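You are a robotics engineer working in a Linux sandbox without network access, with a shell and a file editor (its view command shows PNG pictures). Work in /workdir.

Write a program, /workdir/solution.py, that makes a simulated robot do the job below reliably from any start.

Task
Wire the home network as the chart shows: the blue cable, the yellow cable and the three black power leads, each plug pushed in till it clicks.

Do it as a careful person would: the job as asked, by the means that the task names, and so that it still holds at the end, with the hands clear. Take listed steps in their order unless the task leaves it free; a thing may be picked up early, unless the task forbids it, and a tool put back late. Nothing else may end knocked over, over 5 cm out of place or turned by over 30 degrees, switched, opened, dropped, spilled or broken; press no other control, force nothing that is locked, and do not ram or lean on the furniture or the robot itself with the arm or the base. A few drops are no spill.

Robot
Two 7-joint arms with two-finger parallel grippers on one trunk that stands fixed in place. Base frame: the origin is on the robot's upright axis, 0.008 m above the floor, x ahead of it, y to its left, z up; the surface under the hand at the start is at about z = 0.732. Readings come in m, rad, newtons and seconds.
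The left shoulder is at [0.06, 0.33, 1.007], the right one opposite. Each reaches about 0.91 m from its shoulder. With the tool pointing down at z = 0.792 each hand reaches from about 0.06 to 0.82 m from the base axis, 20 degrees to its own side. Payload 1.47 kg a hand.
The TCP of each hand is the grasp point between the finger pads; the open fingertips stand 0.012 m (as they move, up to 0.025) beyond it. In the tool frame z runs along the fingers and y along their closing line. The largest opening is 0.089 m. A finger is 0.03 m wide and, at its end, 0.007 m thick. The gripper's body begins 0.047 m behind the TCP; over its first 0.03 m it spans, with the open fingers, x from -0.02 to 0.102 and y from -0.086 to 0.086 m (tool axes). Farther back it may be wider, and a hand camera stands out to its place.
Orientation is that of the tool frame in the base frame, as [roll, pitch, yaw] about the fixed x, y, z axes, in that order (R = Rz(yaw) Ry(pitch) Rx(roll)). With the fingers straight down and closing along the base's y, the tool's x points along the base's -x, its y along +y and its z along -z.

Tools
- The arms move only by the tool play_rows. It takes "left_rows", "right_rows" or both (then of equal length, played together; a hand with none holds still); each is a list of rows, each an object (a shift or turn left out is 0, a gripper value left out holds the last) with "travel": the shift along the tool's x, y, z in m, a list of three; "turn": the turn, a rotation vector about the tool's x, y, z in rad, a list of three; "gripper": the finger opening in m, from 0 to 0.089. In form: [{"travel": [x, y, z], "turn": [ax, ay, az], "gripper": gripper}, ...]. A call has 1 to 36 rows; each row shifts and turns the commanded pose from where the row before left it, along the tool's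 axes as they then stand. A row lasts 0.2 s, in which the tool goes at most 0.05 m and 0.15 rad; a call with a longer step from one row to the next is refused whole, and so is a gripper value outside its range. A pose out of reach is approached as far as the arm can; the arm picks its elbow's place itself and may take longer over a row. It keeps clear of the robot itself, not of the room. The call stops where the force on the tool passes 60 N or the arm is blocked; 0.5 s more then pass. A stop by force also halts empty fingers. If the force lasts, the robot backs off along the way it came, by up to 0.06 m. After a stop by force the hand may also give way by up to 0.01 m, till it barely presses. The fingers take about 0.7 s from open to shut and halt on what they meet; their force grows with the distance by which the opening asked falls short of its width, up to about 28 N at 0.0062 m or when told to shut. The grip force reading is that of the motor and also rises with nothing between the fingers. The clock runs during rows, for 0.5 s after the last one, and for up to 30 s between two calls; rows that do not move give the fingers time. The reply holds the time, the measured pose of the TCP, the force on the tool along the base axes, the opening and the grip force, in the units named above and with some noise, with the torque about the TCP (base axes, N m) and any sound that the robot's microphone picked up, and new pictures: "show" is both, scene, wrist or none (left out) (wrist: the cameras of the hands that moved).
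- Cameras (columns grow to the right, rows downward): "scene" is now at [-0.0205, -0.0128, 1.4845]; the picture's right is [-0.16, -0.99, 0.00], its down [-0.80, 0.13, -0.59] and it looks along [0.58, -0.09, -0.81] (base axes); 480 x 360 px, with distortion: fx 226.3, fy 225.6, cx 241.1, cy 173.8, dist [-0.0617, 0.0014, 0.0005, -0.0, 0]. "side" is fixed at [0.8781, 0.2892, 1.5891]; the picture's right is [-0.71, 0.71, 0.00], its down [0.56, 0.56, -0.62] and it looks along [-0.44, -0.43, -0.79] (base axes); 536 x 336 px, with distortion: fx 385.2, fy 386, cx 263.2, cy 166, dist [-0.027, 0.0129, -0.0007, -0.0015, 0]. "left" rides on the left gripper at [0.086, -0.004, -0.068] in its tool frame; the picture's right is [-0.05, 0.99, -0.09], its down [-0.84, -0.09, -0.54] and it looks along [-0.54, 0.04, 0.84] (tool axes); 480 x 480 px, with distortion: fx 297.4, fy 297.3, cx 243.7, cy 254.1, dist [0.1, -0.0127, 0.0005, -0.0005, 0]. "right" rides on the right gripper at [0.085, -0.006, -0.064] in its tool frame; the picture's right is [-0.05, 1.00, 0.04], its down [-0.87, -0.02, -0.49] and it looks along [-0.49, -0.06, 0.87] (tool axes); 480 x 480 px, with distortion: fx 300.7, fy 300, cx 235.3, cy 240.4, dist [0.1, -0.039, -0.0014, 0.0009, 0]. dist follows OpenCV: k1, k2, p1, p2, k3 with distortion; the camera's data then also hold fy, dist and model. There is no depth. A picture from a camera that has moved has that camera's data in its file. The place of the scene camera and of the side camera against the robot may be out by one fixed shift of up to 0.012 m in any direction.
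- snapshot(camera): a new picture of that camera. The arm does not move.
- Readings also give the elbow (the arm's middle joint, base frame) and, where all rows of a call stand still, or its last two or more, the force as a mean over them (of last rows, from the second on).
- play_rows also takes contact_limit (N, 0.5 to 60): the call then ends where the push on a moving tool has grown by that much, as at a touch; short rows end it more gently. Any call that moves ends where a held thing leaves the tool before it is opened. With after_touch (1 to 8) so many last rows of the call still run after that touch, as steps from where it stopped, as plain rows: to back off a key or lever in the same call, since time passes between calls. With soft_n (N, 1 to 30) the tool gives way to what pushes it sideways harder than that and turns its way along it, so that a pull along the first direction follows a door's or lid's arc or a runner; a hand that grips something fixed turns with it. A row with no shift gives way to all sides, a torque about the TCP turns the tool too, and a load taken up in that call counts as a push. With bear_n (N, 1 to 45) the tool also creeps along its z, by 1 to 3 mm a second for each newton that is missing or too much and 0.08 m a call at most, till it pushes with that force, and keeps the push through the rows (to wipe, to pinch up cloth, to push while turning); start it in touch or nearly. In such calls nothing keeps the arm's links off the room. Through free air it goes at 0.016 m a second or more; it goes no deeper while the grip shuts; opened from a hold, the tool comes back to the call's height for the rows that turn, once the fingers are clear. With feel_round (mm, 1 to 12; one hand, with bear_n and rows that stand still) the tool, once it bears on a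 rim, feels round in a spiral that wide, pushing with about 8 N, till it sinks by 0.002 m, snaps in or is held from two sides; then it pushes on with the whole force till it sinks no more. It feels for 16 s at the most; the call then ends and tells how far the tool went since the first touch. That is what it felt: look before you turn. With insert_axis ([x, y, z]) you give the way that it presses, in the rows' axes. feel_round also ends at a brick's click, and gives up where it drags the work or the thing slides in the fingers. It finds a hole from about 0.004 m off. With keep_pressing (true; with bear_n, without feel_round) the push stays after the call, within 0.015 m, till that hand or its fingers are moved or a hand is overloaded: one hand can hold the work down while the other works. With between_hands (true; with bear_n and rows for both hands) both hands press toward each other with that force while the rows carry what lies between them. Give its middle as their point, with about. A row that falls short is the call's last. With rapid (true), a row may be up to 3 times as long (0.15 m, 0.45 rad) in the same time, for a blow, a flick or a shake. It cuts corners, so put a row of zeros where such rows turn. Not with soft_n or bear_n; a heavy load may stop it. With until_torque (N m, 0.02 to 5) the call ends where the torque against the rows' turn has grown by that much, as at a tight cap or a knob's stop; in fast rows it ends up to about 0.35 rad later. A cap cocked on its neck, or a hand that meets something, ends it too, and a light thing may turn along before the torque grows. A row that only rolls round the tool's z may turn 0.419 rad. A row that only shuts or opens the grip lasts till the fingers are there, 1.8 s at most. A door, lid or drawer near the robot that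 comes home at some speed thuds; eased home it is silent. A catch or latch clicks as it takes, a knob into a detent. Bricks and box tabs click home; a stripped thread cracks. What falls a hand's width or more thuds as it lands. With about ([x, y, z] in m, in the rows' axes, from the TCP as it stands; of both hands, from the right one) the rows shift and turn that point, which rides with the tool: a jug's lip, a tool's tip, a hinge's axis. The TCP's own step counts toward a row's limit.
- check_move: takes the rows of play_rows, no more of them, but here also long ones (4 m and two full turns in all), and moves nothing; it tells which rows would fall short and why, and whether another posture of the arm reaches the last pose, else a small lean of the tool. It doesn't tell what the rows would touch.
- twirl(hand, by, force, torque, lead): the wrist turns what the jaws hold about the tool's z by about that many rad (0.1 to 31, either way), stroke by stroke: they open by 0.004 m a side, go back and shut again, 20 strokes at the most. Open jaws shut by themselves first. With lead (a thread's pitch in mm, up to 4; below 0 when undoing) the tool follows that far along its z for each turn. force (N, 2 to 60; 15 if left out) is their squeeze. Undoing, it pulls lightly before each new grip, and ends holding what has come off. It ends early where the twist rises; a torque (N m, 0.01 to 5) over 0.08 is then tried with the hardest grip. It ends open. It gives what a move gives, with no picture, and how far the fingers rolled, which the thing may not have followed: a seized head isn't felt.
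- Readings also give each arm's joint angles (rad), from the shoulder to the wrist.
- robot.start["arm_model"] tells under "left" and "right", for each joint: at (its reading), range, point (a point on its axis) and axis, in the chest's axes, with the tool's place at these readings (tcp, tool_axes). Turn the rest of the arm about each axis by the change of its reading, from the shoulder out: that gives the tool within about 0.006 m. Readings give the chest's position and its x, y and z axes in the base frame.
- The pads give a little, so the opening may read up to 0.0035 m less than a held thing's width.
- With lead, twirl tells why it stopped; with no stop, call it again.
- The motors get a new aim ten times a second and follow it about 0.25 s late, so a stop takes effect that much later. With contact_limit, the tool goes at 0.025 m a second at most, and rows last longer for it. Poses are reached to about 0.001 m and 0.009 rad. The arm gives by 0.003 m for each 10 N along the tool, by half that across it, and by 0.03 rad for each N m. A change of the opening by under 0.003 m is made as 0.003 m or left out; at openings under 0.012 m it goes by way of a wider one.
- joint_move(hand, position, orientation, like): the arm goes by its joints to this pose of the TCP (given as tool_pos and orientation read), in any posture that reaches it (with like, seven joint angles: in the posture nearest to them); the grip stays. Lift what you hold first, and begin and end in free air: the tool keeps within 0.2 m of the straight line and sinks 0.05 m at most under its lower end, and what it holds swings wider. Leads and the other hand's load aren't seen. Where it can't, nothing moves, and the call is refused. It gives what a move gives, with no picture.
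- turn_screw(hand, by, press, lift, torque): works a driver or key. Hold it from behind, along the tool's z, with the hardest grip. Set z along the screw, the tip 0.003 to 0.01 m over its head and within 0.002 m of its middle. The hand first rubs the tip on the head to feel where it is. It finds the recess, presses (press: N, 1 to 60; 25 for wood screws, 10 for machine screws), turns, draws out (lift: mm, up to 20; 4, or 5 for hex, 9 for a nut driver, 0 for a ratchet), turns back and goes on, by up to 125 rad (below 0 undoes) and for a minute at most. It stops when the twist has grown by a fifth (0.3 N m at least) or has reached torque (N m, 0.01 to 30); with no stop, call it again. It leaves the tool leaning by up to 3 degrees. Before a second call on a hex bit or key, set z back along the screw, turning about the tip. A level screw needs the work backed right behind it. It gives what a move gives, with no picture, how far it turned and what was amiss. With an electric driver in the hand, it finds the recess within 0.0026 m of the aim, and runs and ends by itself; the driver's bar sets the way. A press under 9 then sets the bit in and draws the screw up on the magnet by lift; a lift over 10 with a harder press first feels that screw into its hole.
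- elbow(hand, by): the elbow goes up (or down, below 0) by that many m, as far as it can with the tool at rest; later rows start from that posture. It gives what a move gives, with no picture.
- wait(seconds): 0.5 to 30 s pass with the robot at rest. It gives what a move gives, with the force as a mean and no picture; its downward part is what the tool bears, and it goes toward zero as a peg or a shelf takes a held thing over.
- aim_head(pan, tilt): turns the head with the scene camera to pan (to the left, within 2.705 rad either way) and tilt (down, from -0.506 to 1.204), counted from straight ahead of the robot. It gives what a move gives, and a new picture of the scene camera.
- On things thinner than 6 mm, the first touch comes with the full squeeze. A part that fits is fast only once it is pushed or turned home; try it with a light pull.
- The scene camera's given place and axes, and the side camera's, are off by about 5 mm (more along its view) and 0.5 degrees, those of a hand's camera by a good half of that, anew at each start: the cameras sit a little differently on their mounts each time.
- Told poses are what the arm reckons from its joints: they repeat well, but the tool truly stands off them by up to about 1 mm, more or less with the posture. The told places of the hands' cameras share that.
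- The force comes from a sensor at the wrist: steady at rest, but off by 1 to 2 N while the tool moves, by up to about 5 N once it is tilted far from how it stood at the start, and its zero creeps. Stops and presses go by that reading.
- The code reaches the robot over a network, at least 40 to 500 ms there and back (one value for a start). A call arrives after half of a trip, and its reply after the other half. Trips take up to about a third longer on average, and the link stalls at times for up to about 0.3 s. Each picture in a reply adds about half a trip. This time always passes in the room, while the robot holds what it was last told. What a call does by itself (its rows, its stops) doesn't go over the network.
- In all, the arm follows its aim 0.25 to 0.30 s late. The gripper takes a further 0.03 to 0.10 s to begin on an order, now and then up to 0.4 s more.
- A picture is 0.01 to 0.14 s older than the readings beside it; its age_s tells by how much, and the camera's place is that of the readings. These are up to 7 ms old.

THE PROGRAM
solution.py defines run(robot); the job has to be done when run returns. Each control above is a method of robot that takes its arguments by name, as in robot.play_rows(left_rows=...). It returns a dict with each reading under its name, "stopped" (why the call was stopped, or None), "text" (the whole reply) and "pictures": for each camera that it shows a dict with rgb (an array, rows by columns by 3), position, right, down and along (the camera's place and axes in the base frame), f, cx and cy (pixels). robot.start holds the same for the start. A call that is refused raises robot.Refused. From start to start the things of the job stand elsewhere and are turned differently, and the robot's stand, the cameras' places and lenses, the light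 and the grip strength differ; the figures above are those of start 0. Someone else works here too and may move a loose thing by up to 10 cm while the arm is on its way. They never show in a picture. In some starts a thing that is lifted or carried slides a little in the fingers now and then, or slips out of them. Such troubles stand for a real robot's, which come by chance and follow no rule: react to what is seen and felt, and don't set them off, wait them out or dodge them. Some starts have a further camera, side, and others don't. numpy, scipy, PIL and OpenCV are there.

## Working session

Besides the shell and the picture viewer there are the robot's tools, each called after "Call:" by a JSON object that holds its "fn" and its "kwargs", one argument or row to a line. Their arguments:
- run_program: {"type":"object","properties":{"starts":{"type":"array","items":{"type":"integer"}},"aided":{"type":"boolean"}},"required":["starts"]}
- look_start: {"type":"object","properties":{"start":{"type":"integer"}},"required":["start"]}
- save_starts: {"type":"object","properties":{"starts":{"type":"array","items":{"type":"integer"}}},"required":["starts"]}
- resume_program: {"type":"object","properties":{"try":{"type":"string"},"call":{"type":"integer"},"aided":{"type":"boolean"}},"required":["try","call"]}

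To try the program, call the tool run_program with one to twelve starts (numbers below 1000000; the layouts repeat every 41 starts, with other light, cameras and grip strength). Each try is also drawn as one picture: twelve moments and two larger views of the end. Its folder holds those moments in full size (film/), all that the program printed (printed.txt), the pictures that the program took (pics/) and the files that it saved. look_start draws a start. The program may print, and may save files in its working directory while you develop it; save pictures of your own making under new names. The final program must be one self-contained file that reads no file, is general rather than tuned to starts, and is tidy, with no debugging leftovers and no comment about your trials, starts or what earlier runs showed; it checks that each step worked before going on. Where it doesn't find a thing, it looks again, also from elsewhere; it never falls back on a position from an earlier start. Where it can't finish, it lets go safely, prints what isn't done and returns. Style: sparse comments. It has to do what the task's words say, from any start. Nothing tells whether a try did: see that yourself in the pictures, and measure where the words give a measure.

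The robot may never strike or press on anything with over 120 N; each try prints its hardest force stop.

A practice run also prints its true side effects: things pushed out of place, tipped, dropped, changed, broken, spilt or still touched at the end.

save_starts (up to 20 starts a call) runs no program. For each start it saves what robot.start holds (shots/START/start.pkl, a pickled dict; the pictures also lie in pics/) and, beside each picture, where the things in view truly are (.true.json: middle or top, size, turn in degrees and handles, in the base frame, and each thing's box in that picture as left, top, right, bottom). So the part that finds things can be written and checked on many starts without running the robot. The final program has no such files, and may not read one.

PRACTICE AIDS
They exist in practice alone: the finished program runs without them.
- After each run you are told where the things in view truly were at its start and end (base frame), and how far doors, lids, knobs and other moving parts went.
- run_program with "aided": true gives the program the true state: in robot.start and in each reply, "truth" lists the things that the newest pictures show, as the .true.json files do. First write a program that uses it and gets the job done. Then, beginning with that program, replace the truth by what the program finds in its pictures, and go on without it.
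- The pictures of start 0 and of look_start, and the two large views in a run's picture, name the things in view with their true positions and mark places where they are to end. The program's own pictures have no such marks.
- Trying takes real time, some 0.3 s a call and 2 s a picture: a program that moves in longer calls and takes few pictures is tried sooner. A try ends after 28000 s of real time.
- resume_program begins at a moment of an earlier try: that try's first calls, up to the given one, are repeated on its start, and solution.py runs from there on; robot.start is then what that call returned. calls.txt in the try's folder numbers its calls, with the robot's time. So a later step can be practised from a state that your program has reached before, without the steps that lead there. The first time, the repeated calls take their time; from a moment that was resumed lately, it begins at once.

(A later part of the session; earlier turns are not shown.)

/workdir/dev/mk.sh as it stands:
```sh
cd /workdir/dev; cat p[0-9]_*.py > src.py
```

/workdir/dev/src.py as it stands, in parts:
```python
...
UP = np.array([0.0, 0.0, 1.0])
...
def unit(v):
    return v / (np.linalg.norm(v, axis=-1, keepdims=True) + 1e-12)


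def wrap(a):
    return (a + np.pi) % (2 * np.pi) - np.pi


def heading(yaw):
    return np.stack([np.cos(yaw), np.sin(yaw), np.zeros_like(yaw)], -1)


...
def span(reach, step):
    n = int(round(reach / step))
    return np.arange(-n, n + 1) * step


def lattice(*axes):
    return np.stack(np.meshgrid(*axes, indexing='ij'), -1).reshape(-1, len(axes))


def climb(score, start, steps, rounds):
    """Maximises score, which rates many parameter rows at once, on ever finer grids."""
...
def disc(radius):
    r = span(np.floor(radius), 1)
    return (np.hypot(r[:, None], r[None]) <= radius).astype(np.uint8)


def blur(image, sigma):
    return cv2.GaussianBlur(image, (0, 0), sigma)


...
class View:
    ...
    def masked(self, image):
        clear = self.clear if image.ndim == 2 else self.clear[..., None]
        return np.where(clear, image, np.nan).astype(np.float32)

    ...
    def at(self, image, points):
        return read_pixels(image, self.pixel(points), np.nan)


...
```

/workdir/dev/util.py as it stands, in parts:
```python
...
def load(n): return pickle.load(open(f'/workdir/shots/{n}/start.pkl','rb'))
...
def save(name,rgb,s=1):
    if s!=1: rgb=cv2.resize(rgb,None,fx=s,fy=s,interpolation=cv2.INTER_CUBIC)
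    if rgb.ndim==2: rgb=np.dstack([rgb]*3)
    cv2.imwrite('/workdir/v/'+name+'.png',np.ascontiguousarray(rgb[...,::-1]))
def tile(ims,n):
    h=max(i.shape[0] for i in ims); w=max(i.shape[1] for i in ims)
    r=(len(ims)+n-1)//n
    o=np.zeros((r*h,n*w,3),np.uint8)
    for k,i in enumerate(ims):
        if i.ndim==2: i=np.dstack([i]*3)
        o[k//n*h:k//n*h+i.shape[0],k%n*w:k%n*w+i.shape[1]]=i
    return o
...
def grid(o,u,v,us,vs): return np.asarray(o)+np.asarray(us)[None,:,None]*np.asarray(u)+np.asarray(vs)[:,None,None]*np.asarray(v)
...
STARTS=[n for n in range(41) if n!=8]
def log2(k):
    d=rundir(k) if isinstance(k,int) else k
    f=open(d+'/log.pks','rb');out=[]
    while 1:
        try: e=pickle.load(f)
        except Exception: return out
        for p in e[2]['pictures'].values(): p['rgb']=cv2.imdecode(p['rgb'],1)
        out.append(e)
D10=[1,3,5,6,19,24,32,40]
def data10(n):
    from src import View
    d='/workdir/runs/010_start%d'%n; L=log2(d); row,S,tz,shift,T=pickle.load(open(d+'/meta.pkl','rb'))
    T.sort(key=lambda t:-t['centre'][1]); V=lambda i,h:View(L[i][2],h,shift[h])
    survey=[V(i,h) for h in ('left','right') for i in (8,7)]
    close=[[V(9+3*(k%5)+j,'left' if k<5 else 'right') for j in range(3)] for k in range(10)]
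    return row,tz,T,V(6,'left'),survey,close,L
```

View /workdir/v/a.png

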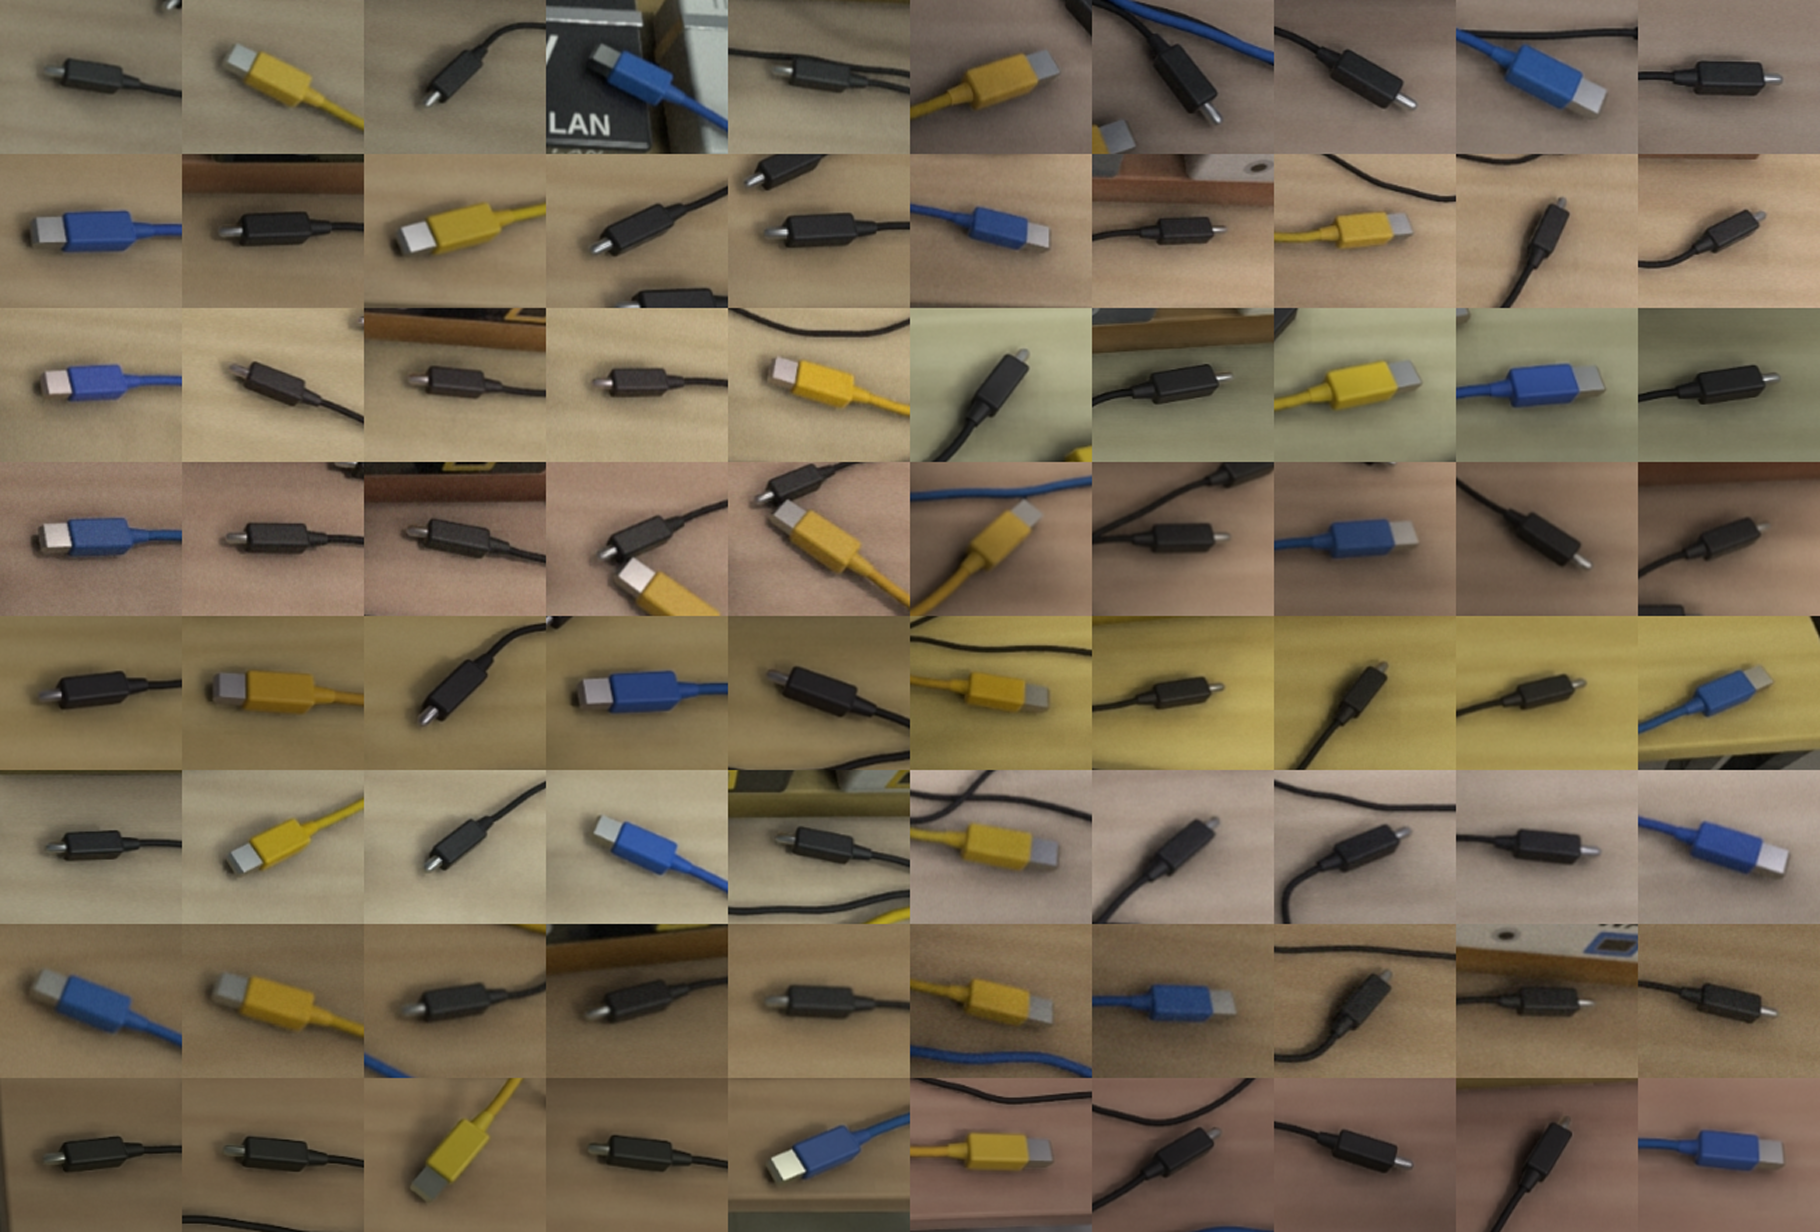

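```bash
cd /workdir/dev; cat > p4_plugs.py <<'E'


# ---------------------------------------------------------------- the table and the cables

@dataclass(frozen=True)
class Kind:
    half: tuple     # half the length, width and height of a plug's body
    nose: float     # length of its metal end
    relief: float   # radius of its strain relief
    cord: float     # radius of the cord
    length: float   # from plug to plug when taut


KINDS = {'black': Kind((0.014, 0.006, 0.006), 0.009, 0.0033, 0.00175, 0.563),
         'yellow': Kind((0.0145, 0.0075, 0.0065), 0.012, 0.004, 0.0025, 0.444),
         'blue': Kind((0.0145, 0.0075, 0.0065), 0.012, 0.004, 0.0025, 0.604)}


@dataclass(eq=False)
class Plug:
    colour: str
    pose: np.ndarray    # middle of the body, then yaw, pitch and roll
    match: float
    job: object = None
    tries: int = 0

    @property
    def kind(self):
        return KINDS[self.colour]

    @property
    def place(self):
        return self.pose[:3]

    @property
    def axis(self):
        return plug_axes(self.pose)[:, 0]

    @property
    def tip(self):
        return self.place + self.axis * (self.kind.half[0] + self.kind.nose)


def plug_axes(poses):
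    return Rotation.from_euler('ZYX', poses[..., 3:] * [1, -1, 1]).as_matrix()


class Bench:
    """Table coordinates: along the row from its first socket, out from the devices' faces, up from the table."""

    def __init__(self, row, table):
        self.row, self.yaw, self.table = row, row[3], table
        self.origin = np.r_[row[:2], table]
        self.along, self.out = heading(self.yaw - np.pi / 2), -heading(self.yaw)
        self.axes = np.array([self.along, self.out, UP])

    def point(self, along, out, up):
        return np.stack(np.broadcast_arrays(along, out, up), -1) @ self.axes + self.origin

    def coordinates(self, points):
        return np.moveaxis((points - self.origin) @ self.axes.T, -1, 0)


def ramp(value, low, high):
    return np.clip((value - low) / (high - low), 0, 1)


def paint(view, bench):
    """Gives the view a map, from 0 to 1, for each cable colour and one for anything that isn't bare table."""
    red, green, blue = np.moveaxis(blur(view.rgb, 0.8) + 3, 2, 0)
    pale, warm = 2 * blue / (red + green), (red - blue) / (red + blue + 6)
    top = bench.point(*lattice(np.arange(-0.08, 0.78, 0.01), np.arange(0.02, 0.29, 0.01), [0]).T)
    usual = view.at(view.masked(np.dstack([pale, warm, red])), top)
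    usual = usual[np.isfinite(usual[:, 0])]
    usual_pale, usual_warm, usual_red = np.median(usual, 0) if len(usual) else (0.75, 0.15, 140)
    width = int(np.clip(0.016 * view.focal[0] / (view.eye[2] - bench.table), 8, 60))
    ground = cv2.morphologyEx(cv2.medianBlur(np.minimum(red, 255).astype(np.uint8), 9), cv2.MORPH_CLOSE, disc(width))
    ground = np.minimum(blur(ground.astype(np.float32), width / 4), 1.2 * usual_red)
    maps = {'yellow': ramp(pale / usual_pale, 0.9, 0.45), 'blue': ramp(warm, -0.06, -0.28)}
    maps['black'] = (ramp(red / ground, 0.8, 0.42) * ramp(warm, -0.22, -0.1)
                     * ramp(warm, usual_warm + 0.17, usual_warm + 0.03))
    maps['any'] = np.maximum(np.max(list(maps.values()), 0), ramp(red / ground, 0.7, 0.45))
    view.maps = {name: view.masked(image) for name, image in maps.items()}
    return view


def seen(views, name, points):
    return np.array([view.at(view.maps[name], points) for view in views])


def known_mean(values, axis=0):
    return np.nansum(values, axis) / np.maximum(np.isfinite(values).sum(axis), 1)


def occupied(views, points):
    """Low where at least one view sees the bare table through the point."""
    return np.nan_to_num(np.fmin.reduce(seen(views, 'any', points), 0), nan=0.5)


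def outline_match(views, colour, poses, margin):
    """How well the outlines of a plug's body at these poses fit the views, up to about 1."""
    half, rounding = np.array(KINDS[colour].half), 0.0015
    centre, axes = poses[:, :3], np.moveaxis(plug_axes(poses), 2, 0)
    steps, fills = [], []
    for view in views:
        points, normals = [], []
        for i, stops in enumerate((np.linspace(-0.85, 0.85, 7), (-0.7, -0.55, 0.55, 0.7), (0,))):
            normal = unit(np.cross(axes[i], centre - view.eye))
            rim = rounding * normal + sum(np.sign((normal * axes[j]).sum(1, keepdims=True))
                                          * (half[j] - rounding) * axes[j] for j in range(3) if j != i)
            points += [centre + stop * half[i] * axes[i] + side * rim for stop in stops for side in (1, -1)]
            normals += [normal, -normal] * len(stops)
        points, normals = np.array(points), np.array(normals) * margin
        inside, outside = view.at(view.maps[colour], np.array([points - normals, points + normals]))
        steps.append(inside - outside)
        fills.append(view.at(view.maps[colour], centre + span(0.01, 0.005)[:, None, None] * axes[0]))
    return known_mean(np.array(steps)).mean(0) * known_mean(np.array(fills)).mean(0)


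def tail_match(views, colour, pose):
    """How much the views show a strain relief and a cord behind a body at this pose."""
    kind, (ahead, left, _) = KINDS[colour], plug_axes(pose).T
    rear = pose[:3] - ahead * kind.half[0]
    back, side = lattice(np.arange(0.004, 0.0091, 0.001), span(kind.relief * 0.7, kind.relief * 0.35)).T
    relief = known_mean(seen(views, colour, rear - back[:, None] * ahead + side[:, None] * left)).mean()
    fan = unit(span(0.6, 0.1)[:, None] * left - ahead)
    cord = rear - 0.009 * ahead + fan[:, None] * np.arange(0.003, 0.016, 0.002)[:, None]
    return relief + known_mean(seen(views, colour, cord)).mean(1).max() / 2


def fit_plug(views, colour, place, heights, close):
    """The plug that best fits the views near place. Only close views tell its pitch and roll."""
    def score(margin):
        return lambda p: outline_match(views, colour, p, margin) - 0.05 * np.abs(p[:, 4:]).sum(1)
    poses = np.r_[place, 0, 0, 0] + lattice(
        span(0.006, 0.003), span(0.006, 0.003), heights, np.arange(12) * np.pi / 12, [0], [0])
    pose = poses[score(0.003)(poses).argmax()]
    pose, match = climb(score(0.002), pose, [0.002, 0.002, 0.002, 0.13, 0, 0], 2)
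    if close:
        pose, match = climb(score(0.0015), pose, [0.001, 0.001, 0.002, 0.05, 0.15, 0.25], 1)
        pose, _ = climb(score(0.0007), pose, [0.0005, 0.0005, 0.001, 0.025, 0.06, 0.12], 3)
    turned = np.r_[pose[:3], wrap(pose[3] + np.pi), -pose[4:]]
    tails = [tail_match(views, colour, p) for p in (pose, turned)]
    return Plug(colour, (pose, turned)[int(np.argmax(tails))], match * (0.6 + 0.4 * ramp(max(tails), 0.4, 1.0)))


def find_plugs(views, colour, grid, close=False):
    """Plugs of a colour, the best first, near the points of a level grid 0.002 m fine."""
    blobs = blur(known_mean(seen(views, colour, grid)).astype(np.float32), 1.8)
    peaks = np.argwhere((blobs > 0.5) & (blobs == ndimage.maximum_filter(blobs, 5)))
    plugs, tried = [], []
    for peak in sorted(map(tuple, peaks), key=lambda p: -blobs[p]):
        if len(tried) < 40 and all(np.linalg.norm(grid[peak] - other) > 0.009 for other in tried):
            showing = [v for v in views if np.isfinite(v.at(v.maps[colour], grid[peak]))]
            plugs.append(fit_plug(showing, colour, grid[peak], [-0.004, 0, 0.004, 0.008] if close else [0], close))
            tried.append(grid[peak])
    plugs.sort(key=lambda p: -p.match)
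    return [p for i, p in enumerate(plugs)
            if p.match > 0.2 and all(np.linalg.norm((p.place - q.place)[:2]) > 0.0105 for q in plugs[:i])]
E
sh mk.sh; cat > t_plug.py <<'E'
from util import *
from src import *
import time
np.set_printoptions(precision=2,suppress=True,linewidth=200)
ims=[];E=[]
for n in D10:
    row,tz,T,ch,sv,cl,L=data10(n); B=Bench(row,tz); t0=time.time()
    for v in sv: paint(v,B)
    G=B.point(np.arange(-.13,.83,.002)[None],np.arange(.004,.34,.002)[:,None],.007)
    ims.append((np.dstack([known_mean(seen(sv,c,G)) for c in ('black','yellow','blue')])*255).astype(np.uint8))
    o=[]
    for c in KINDS:
        for p in find_plugs(sv,c,G):
            t=min(T,key=lambda t:np.linalg.norm(t['centre']-p.place)); e=np.linalg.norm(t['centre']-p.place); a=abs(wrap(np.radians(t['yaw']+90)-p.pose[3]))
            o.append('%s%.2f%s'%(c[2],p.match,'X' if e>.008 else 'F' if a>.3 else ''))
    print(n,*o,round(time.time()-t0,1)); t0=time.time()
    for t,vs in zip(T,cl):
        for v in vs: paint(v,B)
        c=t['name'].split()[0]; s,d,h=B.coordinates(np.array(t['centre']))
        P=find_plugs(vs,c,B.point(s+span(.016,.002)[None],d+span(.016,.002)[:,None],h),True)
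        if not P: print('none',t);continue
        p=P[0]; a=heading(np.radians(t['yaw']+90)); dd=p.place-(t['centre']-a*.0015*(c!='black'))
        e=np.r_[dd@a*1000,np.cross(a,dd)[2]*1000,dd[2]*1000,np.degrees([wrap(p.pose[3]-np.radians(t['yaw']+90)),p.pose[4]-np.radians(90-t['tilt']),p.pose[5]]),p.match]; E.append(e)
        if (np.abs(e[:6])>[2,2,2,4,6,15]).any() or p.match<.6: print('  ',c,vs[0].hand,e,round(d,3))
    print('   t',round(time.time()-t0,1))
E=np.array(E);print(E.mean(0),E.std(0))
save('a',tile(ims,2),2)
E
python3 t_plug.py
```

```text
1 a0.85 a0.84 a0.80 a0.74 a0.73 a0.69X a0.40X a0.36X a0.36X a0.35X a0.35X a0.35X a0.34X a0.34X a0.34X a0.33X a0.33X a0.32X a0.31X a0.29X a0.25X a0.25X a0.22X l0.90 l0.82 u0.89 0.8
   black left [-0.51 -0.84  0.   -1.   -0.86  4.01  0.6 ] 0.069
   black left [-0.11 -1.06  1.   -1.59 -0.86  0.57  0.51] 0.047
   black right [ 0.79  0.4  -2.   -1.73  3.44 -0.57  0.72] 0.047
   t 2.0
3 a0.85 a0.84 a0.77 a0.76 a0.75 a0.68 a0.43X a0.39X a0.38X a0.37X a0.37X a0.37X a0.36X a0.36X a0.36X a0.36X a0.35X a0.34X a0.34X a0.31X a0.28X a0.22X l0.78 l0.59 l0.41X u0.97 u0.91 0.6
   blue right [-0.54  0.89 -2.25  0.79 -0.   -5.16  0.73] 0.277
   black right [-0.05 -1.2  -0.5   0.5  -0.   -6.88  0.6 ] 0.113
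   t 1.8
5 a0.82 a0.77X a0.75 a0.75 a0.74 a0.74X a0.44X a0.44X a0.39X a0.38X a0.36X a0.34X a0.26X a0.26X a0.21X a0.21X a0.21X a0.20X a0.20X a0.20X a0.20X l0.86 l0.85 u0.98 u0.88 0.7
   blue left [ -0.41  -2.06  -3.     0.28   0.86 -10.31   0.79] 0.262
   blue right [-0.7   1.02 -2.25 -0.37 -0.    8.59  0.85] 0.249
   t 2.0
6 a0.84X a0.80 a0.77 a0.75 a0.68 a0.44F a0.39X a0.37X a0.36X a0.36X a0.36X a0.36X a0.35X a0.34X a0.34X a0.34X a0.32X a0.30X a0.28X a0.28X a0.28X a0.28X a0.22X a0.20X l0.74 l0.64 u0.99 u0.76 0.5
   black left [-0.43 -0.71 -0.5  -1.49  0.   -5.16  0.49] 0.02
   blue right [-1.09  0.52 -3.    0.08 -0.   -5.16  0.66] 0.235
   black right [-0.2   1.06 -1.5   0.81 -6.3   5.16  0.67] 0.033
   t 2.0
19 a0.84 a0.82 a0.79 a0.78 a0.74 a0.67 a0.45X a0.36X a0.36X a0.36X a0.36X a0.35X a0.35X a0.35X a0.34X a0.34X a0.34X a0.32X a0.28X a0.26X a0.21X l0.86 l0.77 u0.98 u0.92 0.5
   yellow right [-2.4   0.77 -2.25  0.71  0.86 -0.    0.77] 0.165
   blue right [-1.77  1.65 -2.25  4.31 -9.45 15.47  0.68] 0.288
   t 1.7
24 a0.85 a0.84 a0.81 a0.78 a0.75 a0.74 a0.44X a0.36X a0.29X a0.24X a0.21X a0.21X a0.21X a0.21X a0.21X a0.21X a0.20X a0.20X l0.84 l0.80 u0.95X u0.87 0.6
   black left [-2.22 -0.19 -1.    0.36  0.    0.    0.68] 0.175
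   blue left [-2.49 -1.01 -0.25 -0.44 -5.16 -1.72  0.92] 0.217
   black right [-0.02 -0.12 -2.    0.06  0.86 -2.29  0.73] 0.153
   blue right [-0.41  1.03 -3.   -0.08  2.58  8.59  0.81] 0.262
   t 1.7
32 a0.85 a0.77 a0.74 a0.74 a0.71 a0.37X a0.36X a0.32 a0.24X a0.23X a0.22X a0.21X a0.21X a0.20X l0.88 l0.80 u0.98 u0.82 0.5
   black left [ 0.04 -0.75 -1.5   0.51  4.3  -5.16  0.58] 0.017
   blue right [-0.39  0.47 -3.5   0.07 -0.86 13.75  0.74] 0.251
   black right [-0.08  0.69 -1.5   0.64 -0.86  3.44  0.57] 0.012
   t 1.9
40 a0.85 a0.83 a0.82 a0.79 a0.76 a0.69X a0.39X a0.37X a0.37X a0.37X a0.37X a0.31X a0.26X a0.21X a0.21X a0.21X a0.21X a0.21X a0.20X l0.92X l0.91X u0.94 u0.68 0.6
   yellow left [ -1.13  -0.29   0.    -0.44 -49.08   1.72   0.82] 0.274
   black right [-1.01  2.   -0.75 -0.42 -1.72 -0.    0.73] 0.273
   blue right [ 0.6   3.6  -2.75 -1.    1.72 12.03  0.76] 0.195
   t 1.9
[-0.47  0.   -1.12 -0.02 -0.9   0.81  0.72] [0.72 0.99 0.87 0.88 5.97 4.62 0.08]
```

View /workdir/v/a.png

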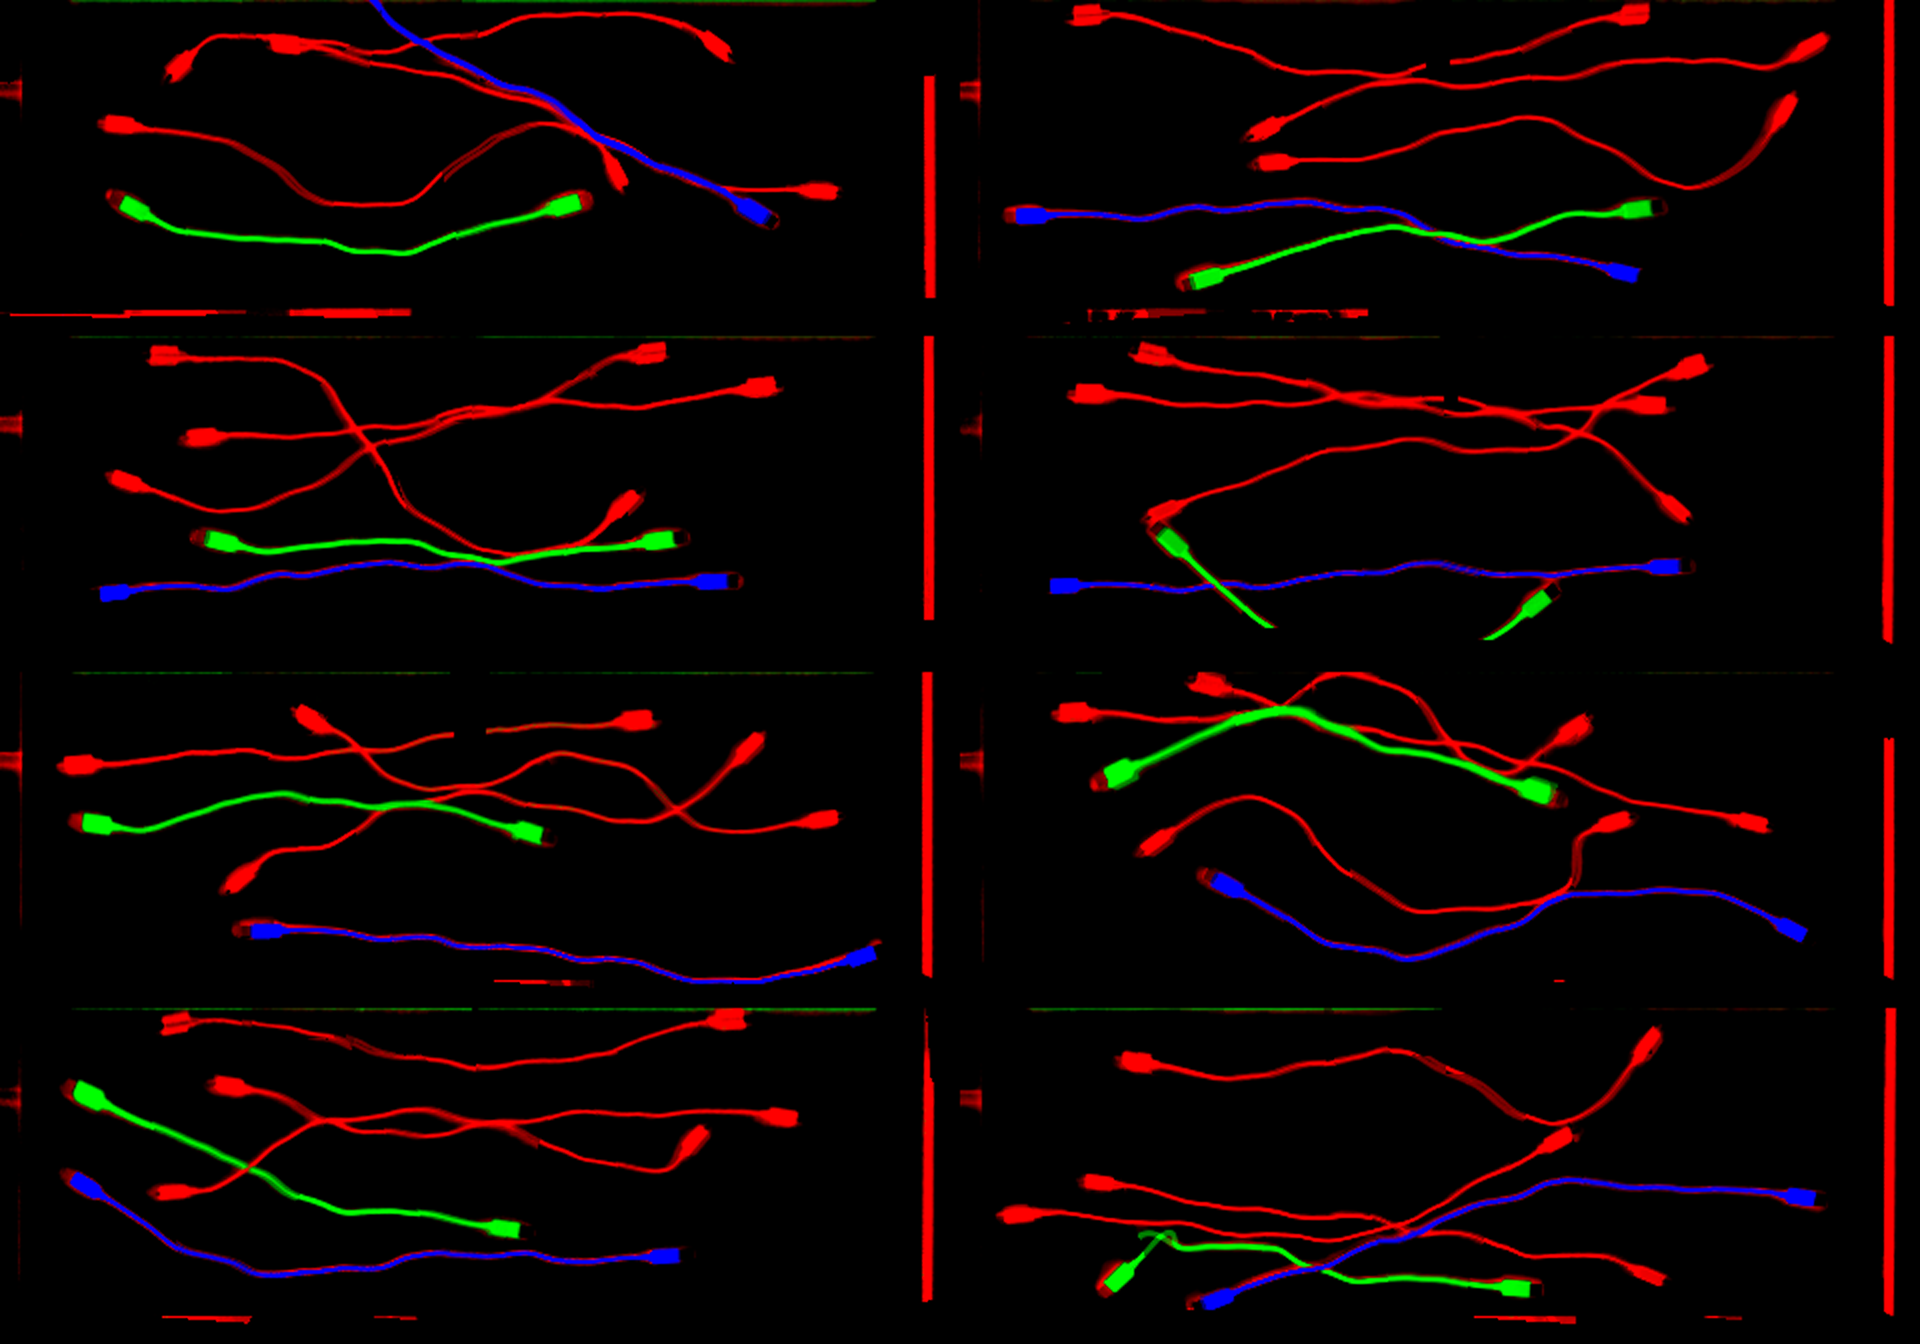

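```bash
cd /workdir/dev; cat > t0.py <<'E'
from util import *
np.set_printoptions(precision=2,suppress=True,linewidth=200)
J=np.array([[load(n)[h+'_joint angles'] for h in ('left','right')] for n in STARTS])
m=np.median(J,0);print(m)
for n,j in zip(STARTS,J):
    for k in (0,1):
        if np.abs(j[k]-m[k]).max()>1.3: print(n,k,j[k],load(n)[('left','right')[k]+'_tool_pos'])
P=np.array([[load(n)[h+'_tool_pos'] for h in ('left','right')] for n in STARTS]);print(P.min(0),P.max(0))
for n in (6,19):
  L=log2('/workdir/runs/010_start%d'%n)
  for i in (0,1,3,8,13,14,23): print(n,i,np.array(L[i][2]['right_joint angles']),np.array(L[i][2]['left_joint angles']),L[i][2]['right_elbow'])
ims=[load(n)['pictures']['side']['rgb'] for n in STARTS if 'side' in load(n)['pictures']][:6]
save('a',tile(ims,3))
E
python3 t0.py
```

```text
[[ 0.89 -0.36 -0.26  2.05 -0.09  1.46 -2.49]
 [ 1.13 -0.52 -0.63  2.04 -0.22  1.51 -2.45]]
4 1 [-1.18 -0.5   0.73  2.02  0.33  1.51  2.62] [0.4287, -0.4076, 1.0897]
[[ 0.34  0.03  1.01]
 [ 0.34 -0.41  1.02]] [[ 0.49  0.3   1.13]
 [ 0.54 -0.05  1.13]]
6 0 [ 0.84 -0.28 -0.18  2.03 -0.05  1.38 -2.46] [ 1.63 -0.73 -0.95  2.14 -0.57  1.49 -2.27] [0.0461, -0.359, 1.303]
6 1 [ 0.66 -0.74 -0.35  2.44 -0.28  1.33 -2.7 ] [ 1.44 -0.93 -0.7   2.37 -0.63  1.51 -2.17] [-0.057, -0.444, 1.2561]
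6 3 [ 1.52  0.24 -1.06  2.36 -1.31  0.12 -1.37] [ 1.23 -0.82 -1.41  2.71 -1.96  0.61 -1.74] [0.11, -0.2381, 1.2859]
6 8 [ 1.28  0.7  -1.15  1.68 -2.48 -1.32 -0.06] [ 1.37 -1.17 -1.11  2.44 -0.9   1.61 -2.36] [0.164, -0.1471, 1.217]
6 13 [ 0.72  0.85 -1.03  1.54 -2.4  -1.23 -0.48] [ 1.85 -1.11 -1.46  2.16 -1.09  1.44 -2.24] [0.268, -0.2059, 1.1802]
6 14 [ 0.3   1.29 -0.63  0.46 -2.53 -1.67 -0.01] [ 2.06 -1.14 -1.66  1.71 -1.01  1.64 -2.52] [0.349, -0.271, 1.046]
6 23 [ 0.24  1.28 -0.64  0.48 -2.54 -1.66 -0.09] [ 1.76 -0.98 -1.4   2.37 -0.87  1.36 -2.18] [0.3521, -0.292, 1.0511]
19 0 [ 1.06 -0.62 -0.4   2.11 -0.23  1.61 -2.43] [ 0.53 -0.07  0.01  1.99  0.    1.22 -2.61] [0.0139, -0.454, 1.274]
19 1 [ 0.93 -0.83 -0.52  2.43 -0.43  1.4  -2.54] [ 0.47 -0.63 -0.07  2.41 -0.08  1.27 -2.71] [-0.031, -0.4951, 1.2381]
19 3 [ 1.02 -0.14 -0.77  2.63 -1.95  0.26 -1.04] [ 0.28 -0.08 -0.07  2.61 -2.12  0.15 -0.87] [0.0898, -0.352, 1.3021]
19 8 [ 1.48  0.84 -1.68  2.18 -2.31 -1.33 -0.61] [ 0.13 -0.4   0.15  2.6   0.1   1.04 -2.94] [0.132, -0.1201, 1.2061]
19 13 [ 0.76  0.92 -1.3   1.81 -2.22 -1.24 -0.82] [-1.88  0.34  2.24  2.62 -0.34  0.82 -2.52] [0.2702, -0.2001, 1.173]
19 14 [ 0.55  1.2  -1.13  1.17 -2.21 -1.57 -0.44] [-1.17  0.76  1.44  2.18 -0.72  1.24 -2.46] [0.3241, -0.2229, 1.0941]
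19 23 [ 0.4   0.69 -1.21  2.09 -2.59 -1.05 -1.1 ] [-0.21  0.8   0.93  1.6  -0.5   1.27 -2.34] [0.2649, -0.2961, 1.22]
```

View /workdir/v/a.png

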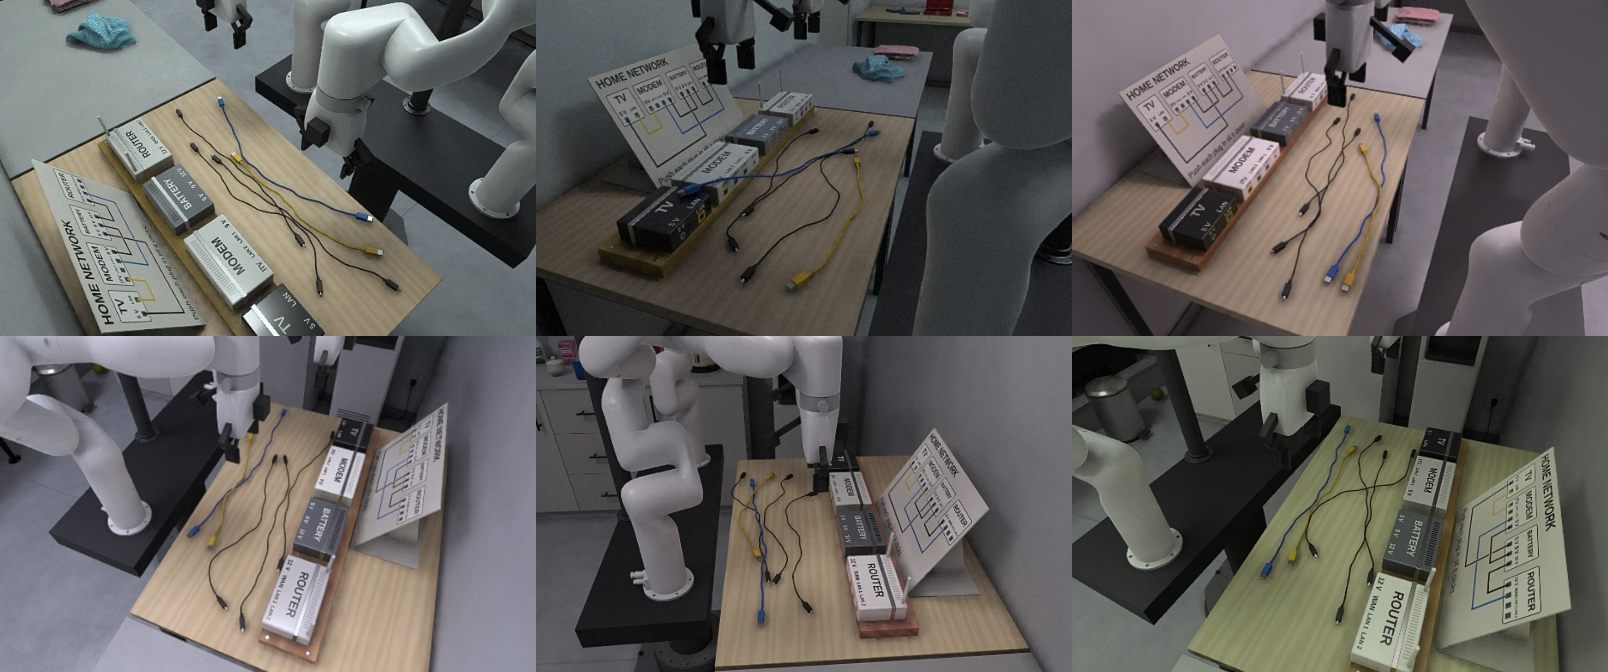

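```bash
cd /workdir/dev; cat > t0.py <<'E'
from util import *
np.set_printoptions(precision=1,suppress=True,linewidth=200)
L=log2('/workdir/runs/008_start12');h='left'
p,R=pose(L[0][2],h);pm,Rm=p,R
for i,(tag,name,r,k) in enumerate(L[1:20],1):
    for row in k.get(h+'_rows',[]):
        p=p+R@row.get('travel',[0,0,0]);R=R@Rot.from_rotvec(row.get('turn',[0,0,0])).as_matrix()
        pm=pm+Rm@row.get('travel',[0,0,0]);Rm=Rm@Rot.from_rotvec(row.get('turn',[0,0,0])).as_matrix()
    q,Q=pose(r,h)
    print(i,len(k.get(h+'_rows',[])),'cmd',(q-p)*1000,Rot.from_matrix(Q@R.T).as_rotvec()*1000,'rel',(q-pm)*1000,Rot.from_matrix(Q@Rm.T).as_rotvec()*1000,bool(r['stopped']),r.get('heard'))
    pm,Rm=q,Q
    if r['stopped']: p,R=q,Q
E
python3 t0.py
```

```text
1 4 cmd [ 0.4  0.1 -0.2] [ 0.6 -0.  -0.5] rel [ 0.4  0.1 -0.2] [ 0.6 -0.  -0.5] False None
2 9 cmd [-0.6  0.8  0.2] [-3.5  4.6  1.1] rel [-1.   0.7  0.4] [-4.1  4.6  1.6] False None
3 5 cmd [-0.3 -0.   0.1] [3.4 2.3 2. ] rel [ 0.4 -0.7 -0.4] [ 6.9 -2.3  0.9] False None
4 6 cmd [-0.2 -0.2 -0.5] [ 2.5 -0.8  5.3] rel [-0.3 -0.2  0.1] [-0.9 -3.1  3.3] False None
5 5 cmd [ 0.4 -0.3 -0.1] [-1.9 -2.3  2.8] rel [ 0.7 -0.4  0.4] [-4.4 -1.5 -2.6] False None
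6 8 cmd [-0.  -0.8 -0.3] [ 4.9 -1.6 -0.3] rel [-0.4 -0.7 -0.4] [ 6.8  0.7 -3. ] False None
7 13 cmd [-0.3  0.3 -0.1] [-1.4 -0.6 -0.3] rel [-0.8 -0.2 -1.1] [-6.3  1.  -0. ] False None
8 16 cmd [-0.2  0.1  5.6] [ 2.   0.6 -0.3] rel [ 0.1 -0.2  5.7] [ 3.4  1.2 -0. ] True None
9 2 cmd [0.3 0.1 0.4] [-0.7  1.9 -0. ] rel [0.3 0.1 0.4] [-0.7  1.9 -0. ] False None
10 1 cmd [ 0.8 -0.1  2. ] [-1.2 -2.5 -0. ] rel [ 0.5 -0.2  1.6] [-0.6 -4.4 -0. ] False None
11 9 cmd [0.7 0.2 0.2] [0. 0. 0.] rel [-0.1  0.3 -1.6] [1.2 2.5 0. ] False None
12 1 cmd [0.8 0.2 0.2] [0. 0. 0.] rel [0.1 0.  0. ] [0. 0. 0.] False None
13 2 cmd [ 0.3  0.1 -0.4] [ 0.7 -1.9 -0. ] rel [-0.5 -0.1 -0.6] [ 0.7 -1.9 -0. ] False None
14 14 cmd [ 0.2  0.2 -0.3] [-1.9 -3.6  3.7] rel [-0.   0.1  0. ] [-2.6 -1.7  3.7] False None
15 10 cmd [ 1.   0.1 -0.2] [-2.6 -4.5  5.4] rel [0.6 0.  0.1] [-0.7 -0.9  1.7] False None
16 1 cmd [1.  0.  0.2] [-5.3 -3.2  2.9] rel [ 0.  -0.1  0.4] [-2.7  1.2 -2.6] False None
17 20 cmd [ 1.5 -0.4 -0.7] [-5.2 -0.2  7.3] rel [ 0.8 -0.9 -1.1] [0.1 3.  4.5] False None
18 23 cmd [-15.3  -1.6  -0.9] [-4.9  0.8 11.8] rel [-16.8  -1.4  -0.2] [0.3 1.  4.5] True None
19 18 cmd [-12.7  -0.7   0.1] [-1.3  7.9 -3.7] rel [-12.7  -0.7   0.1] [-1.3  7.9 -3.7] True None
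```

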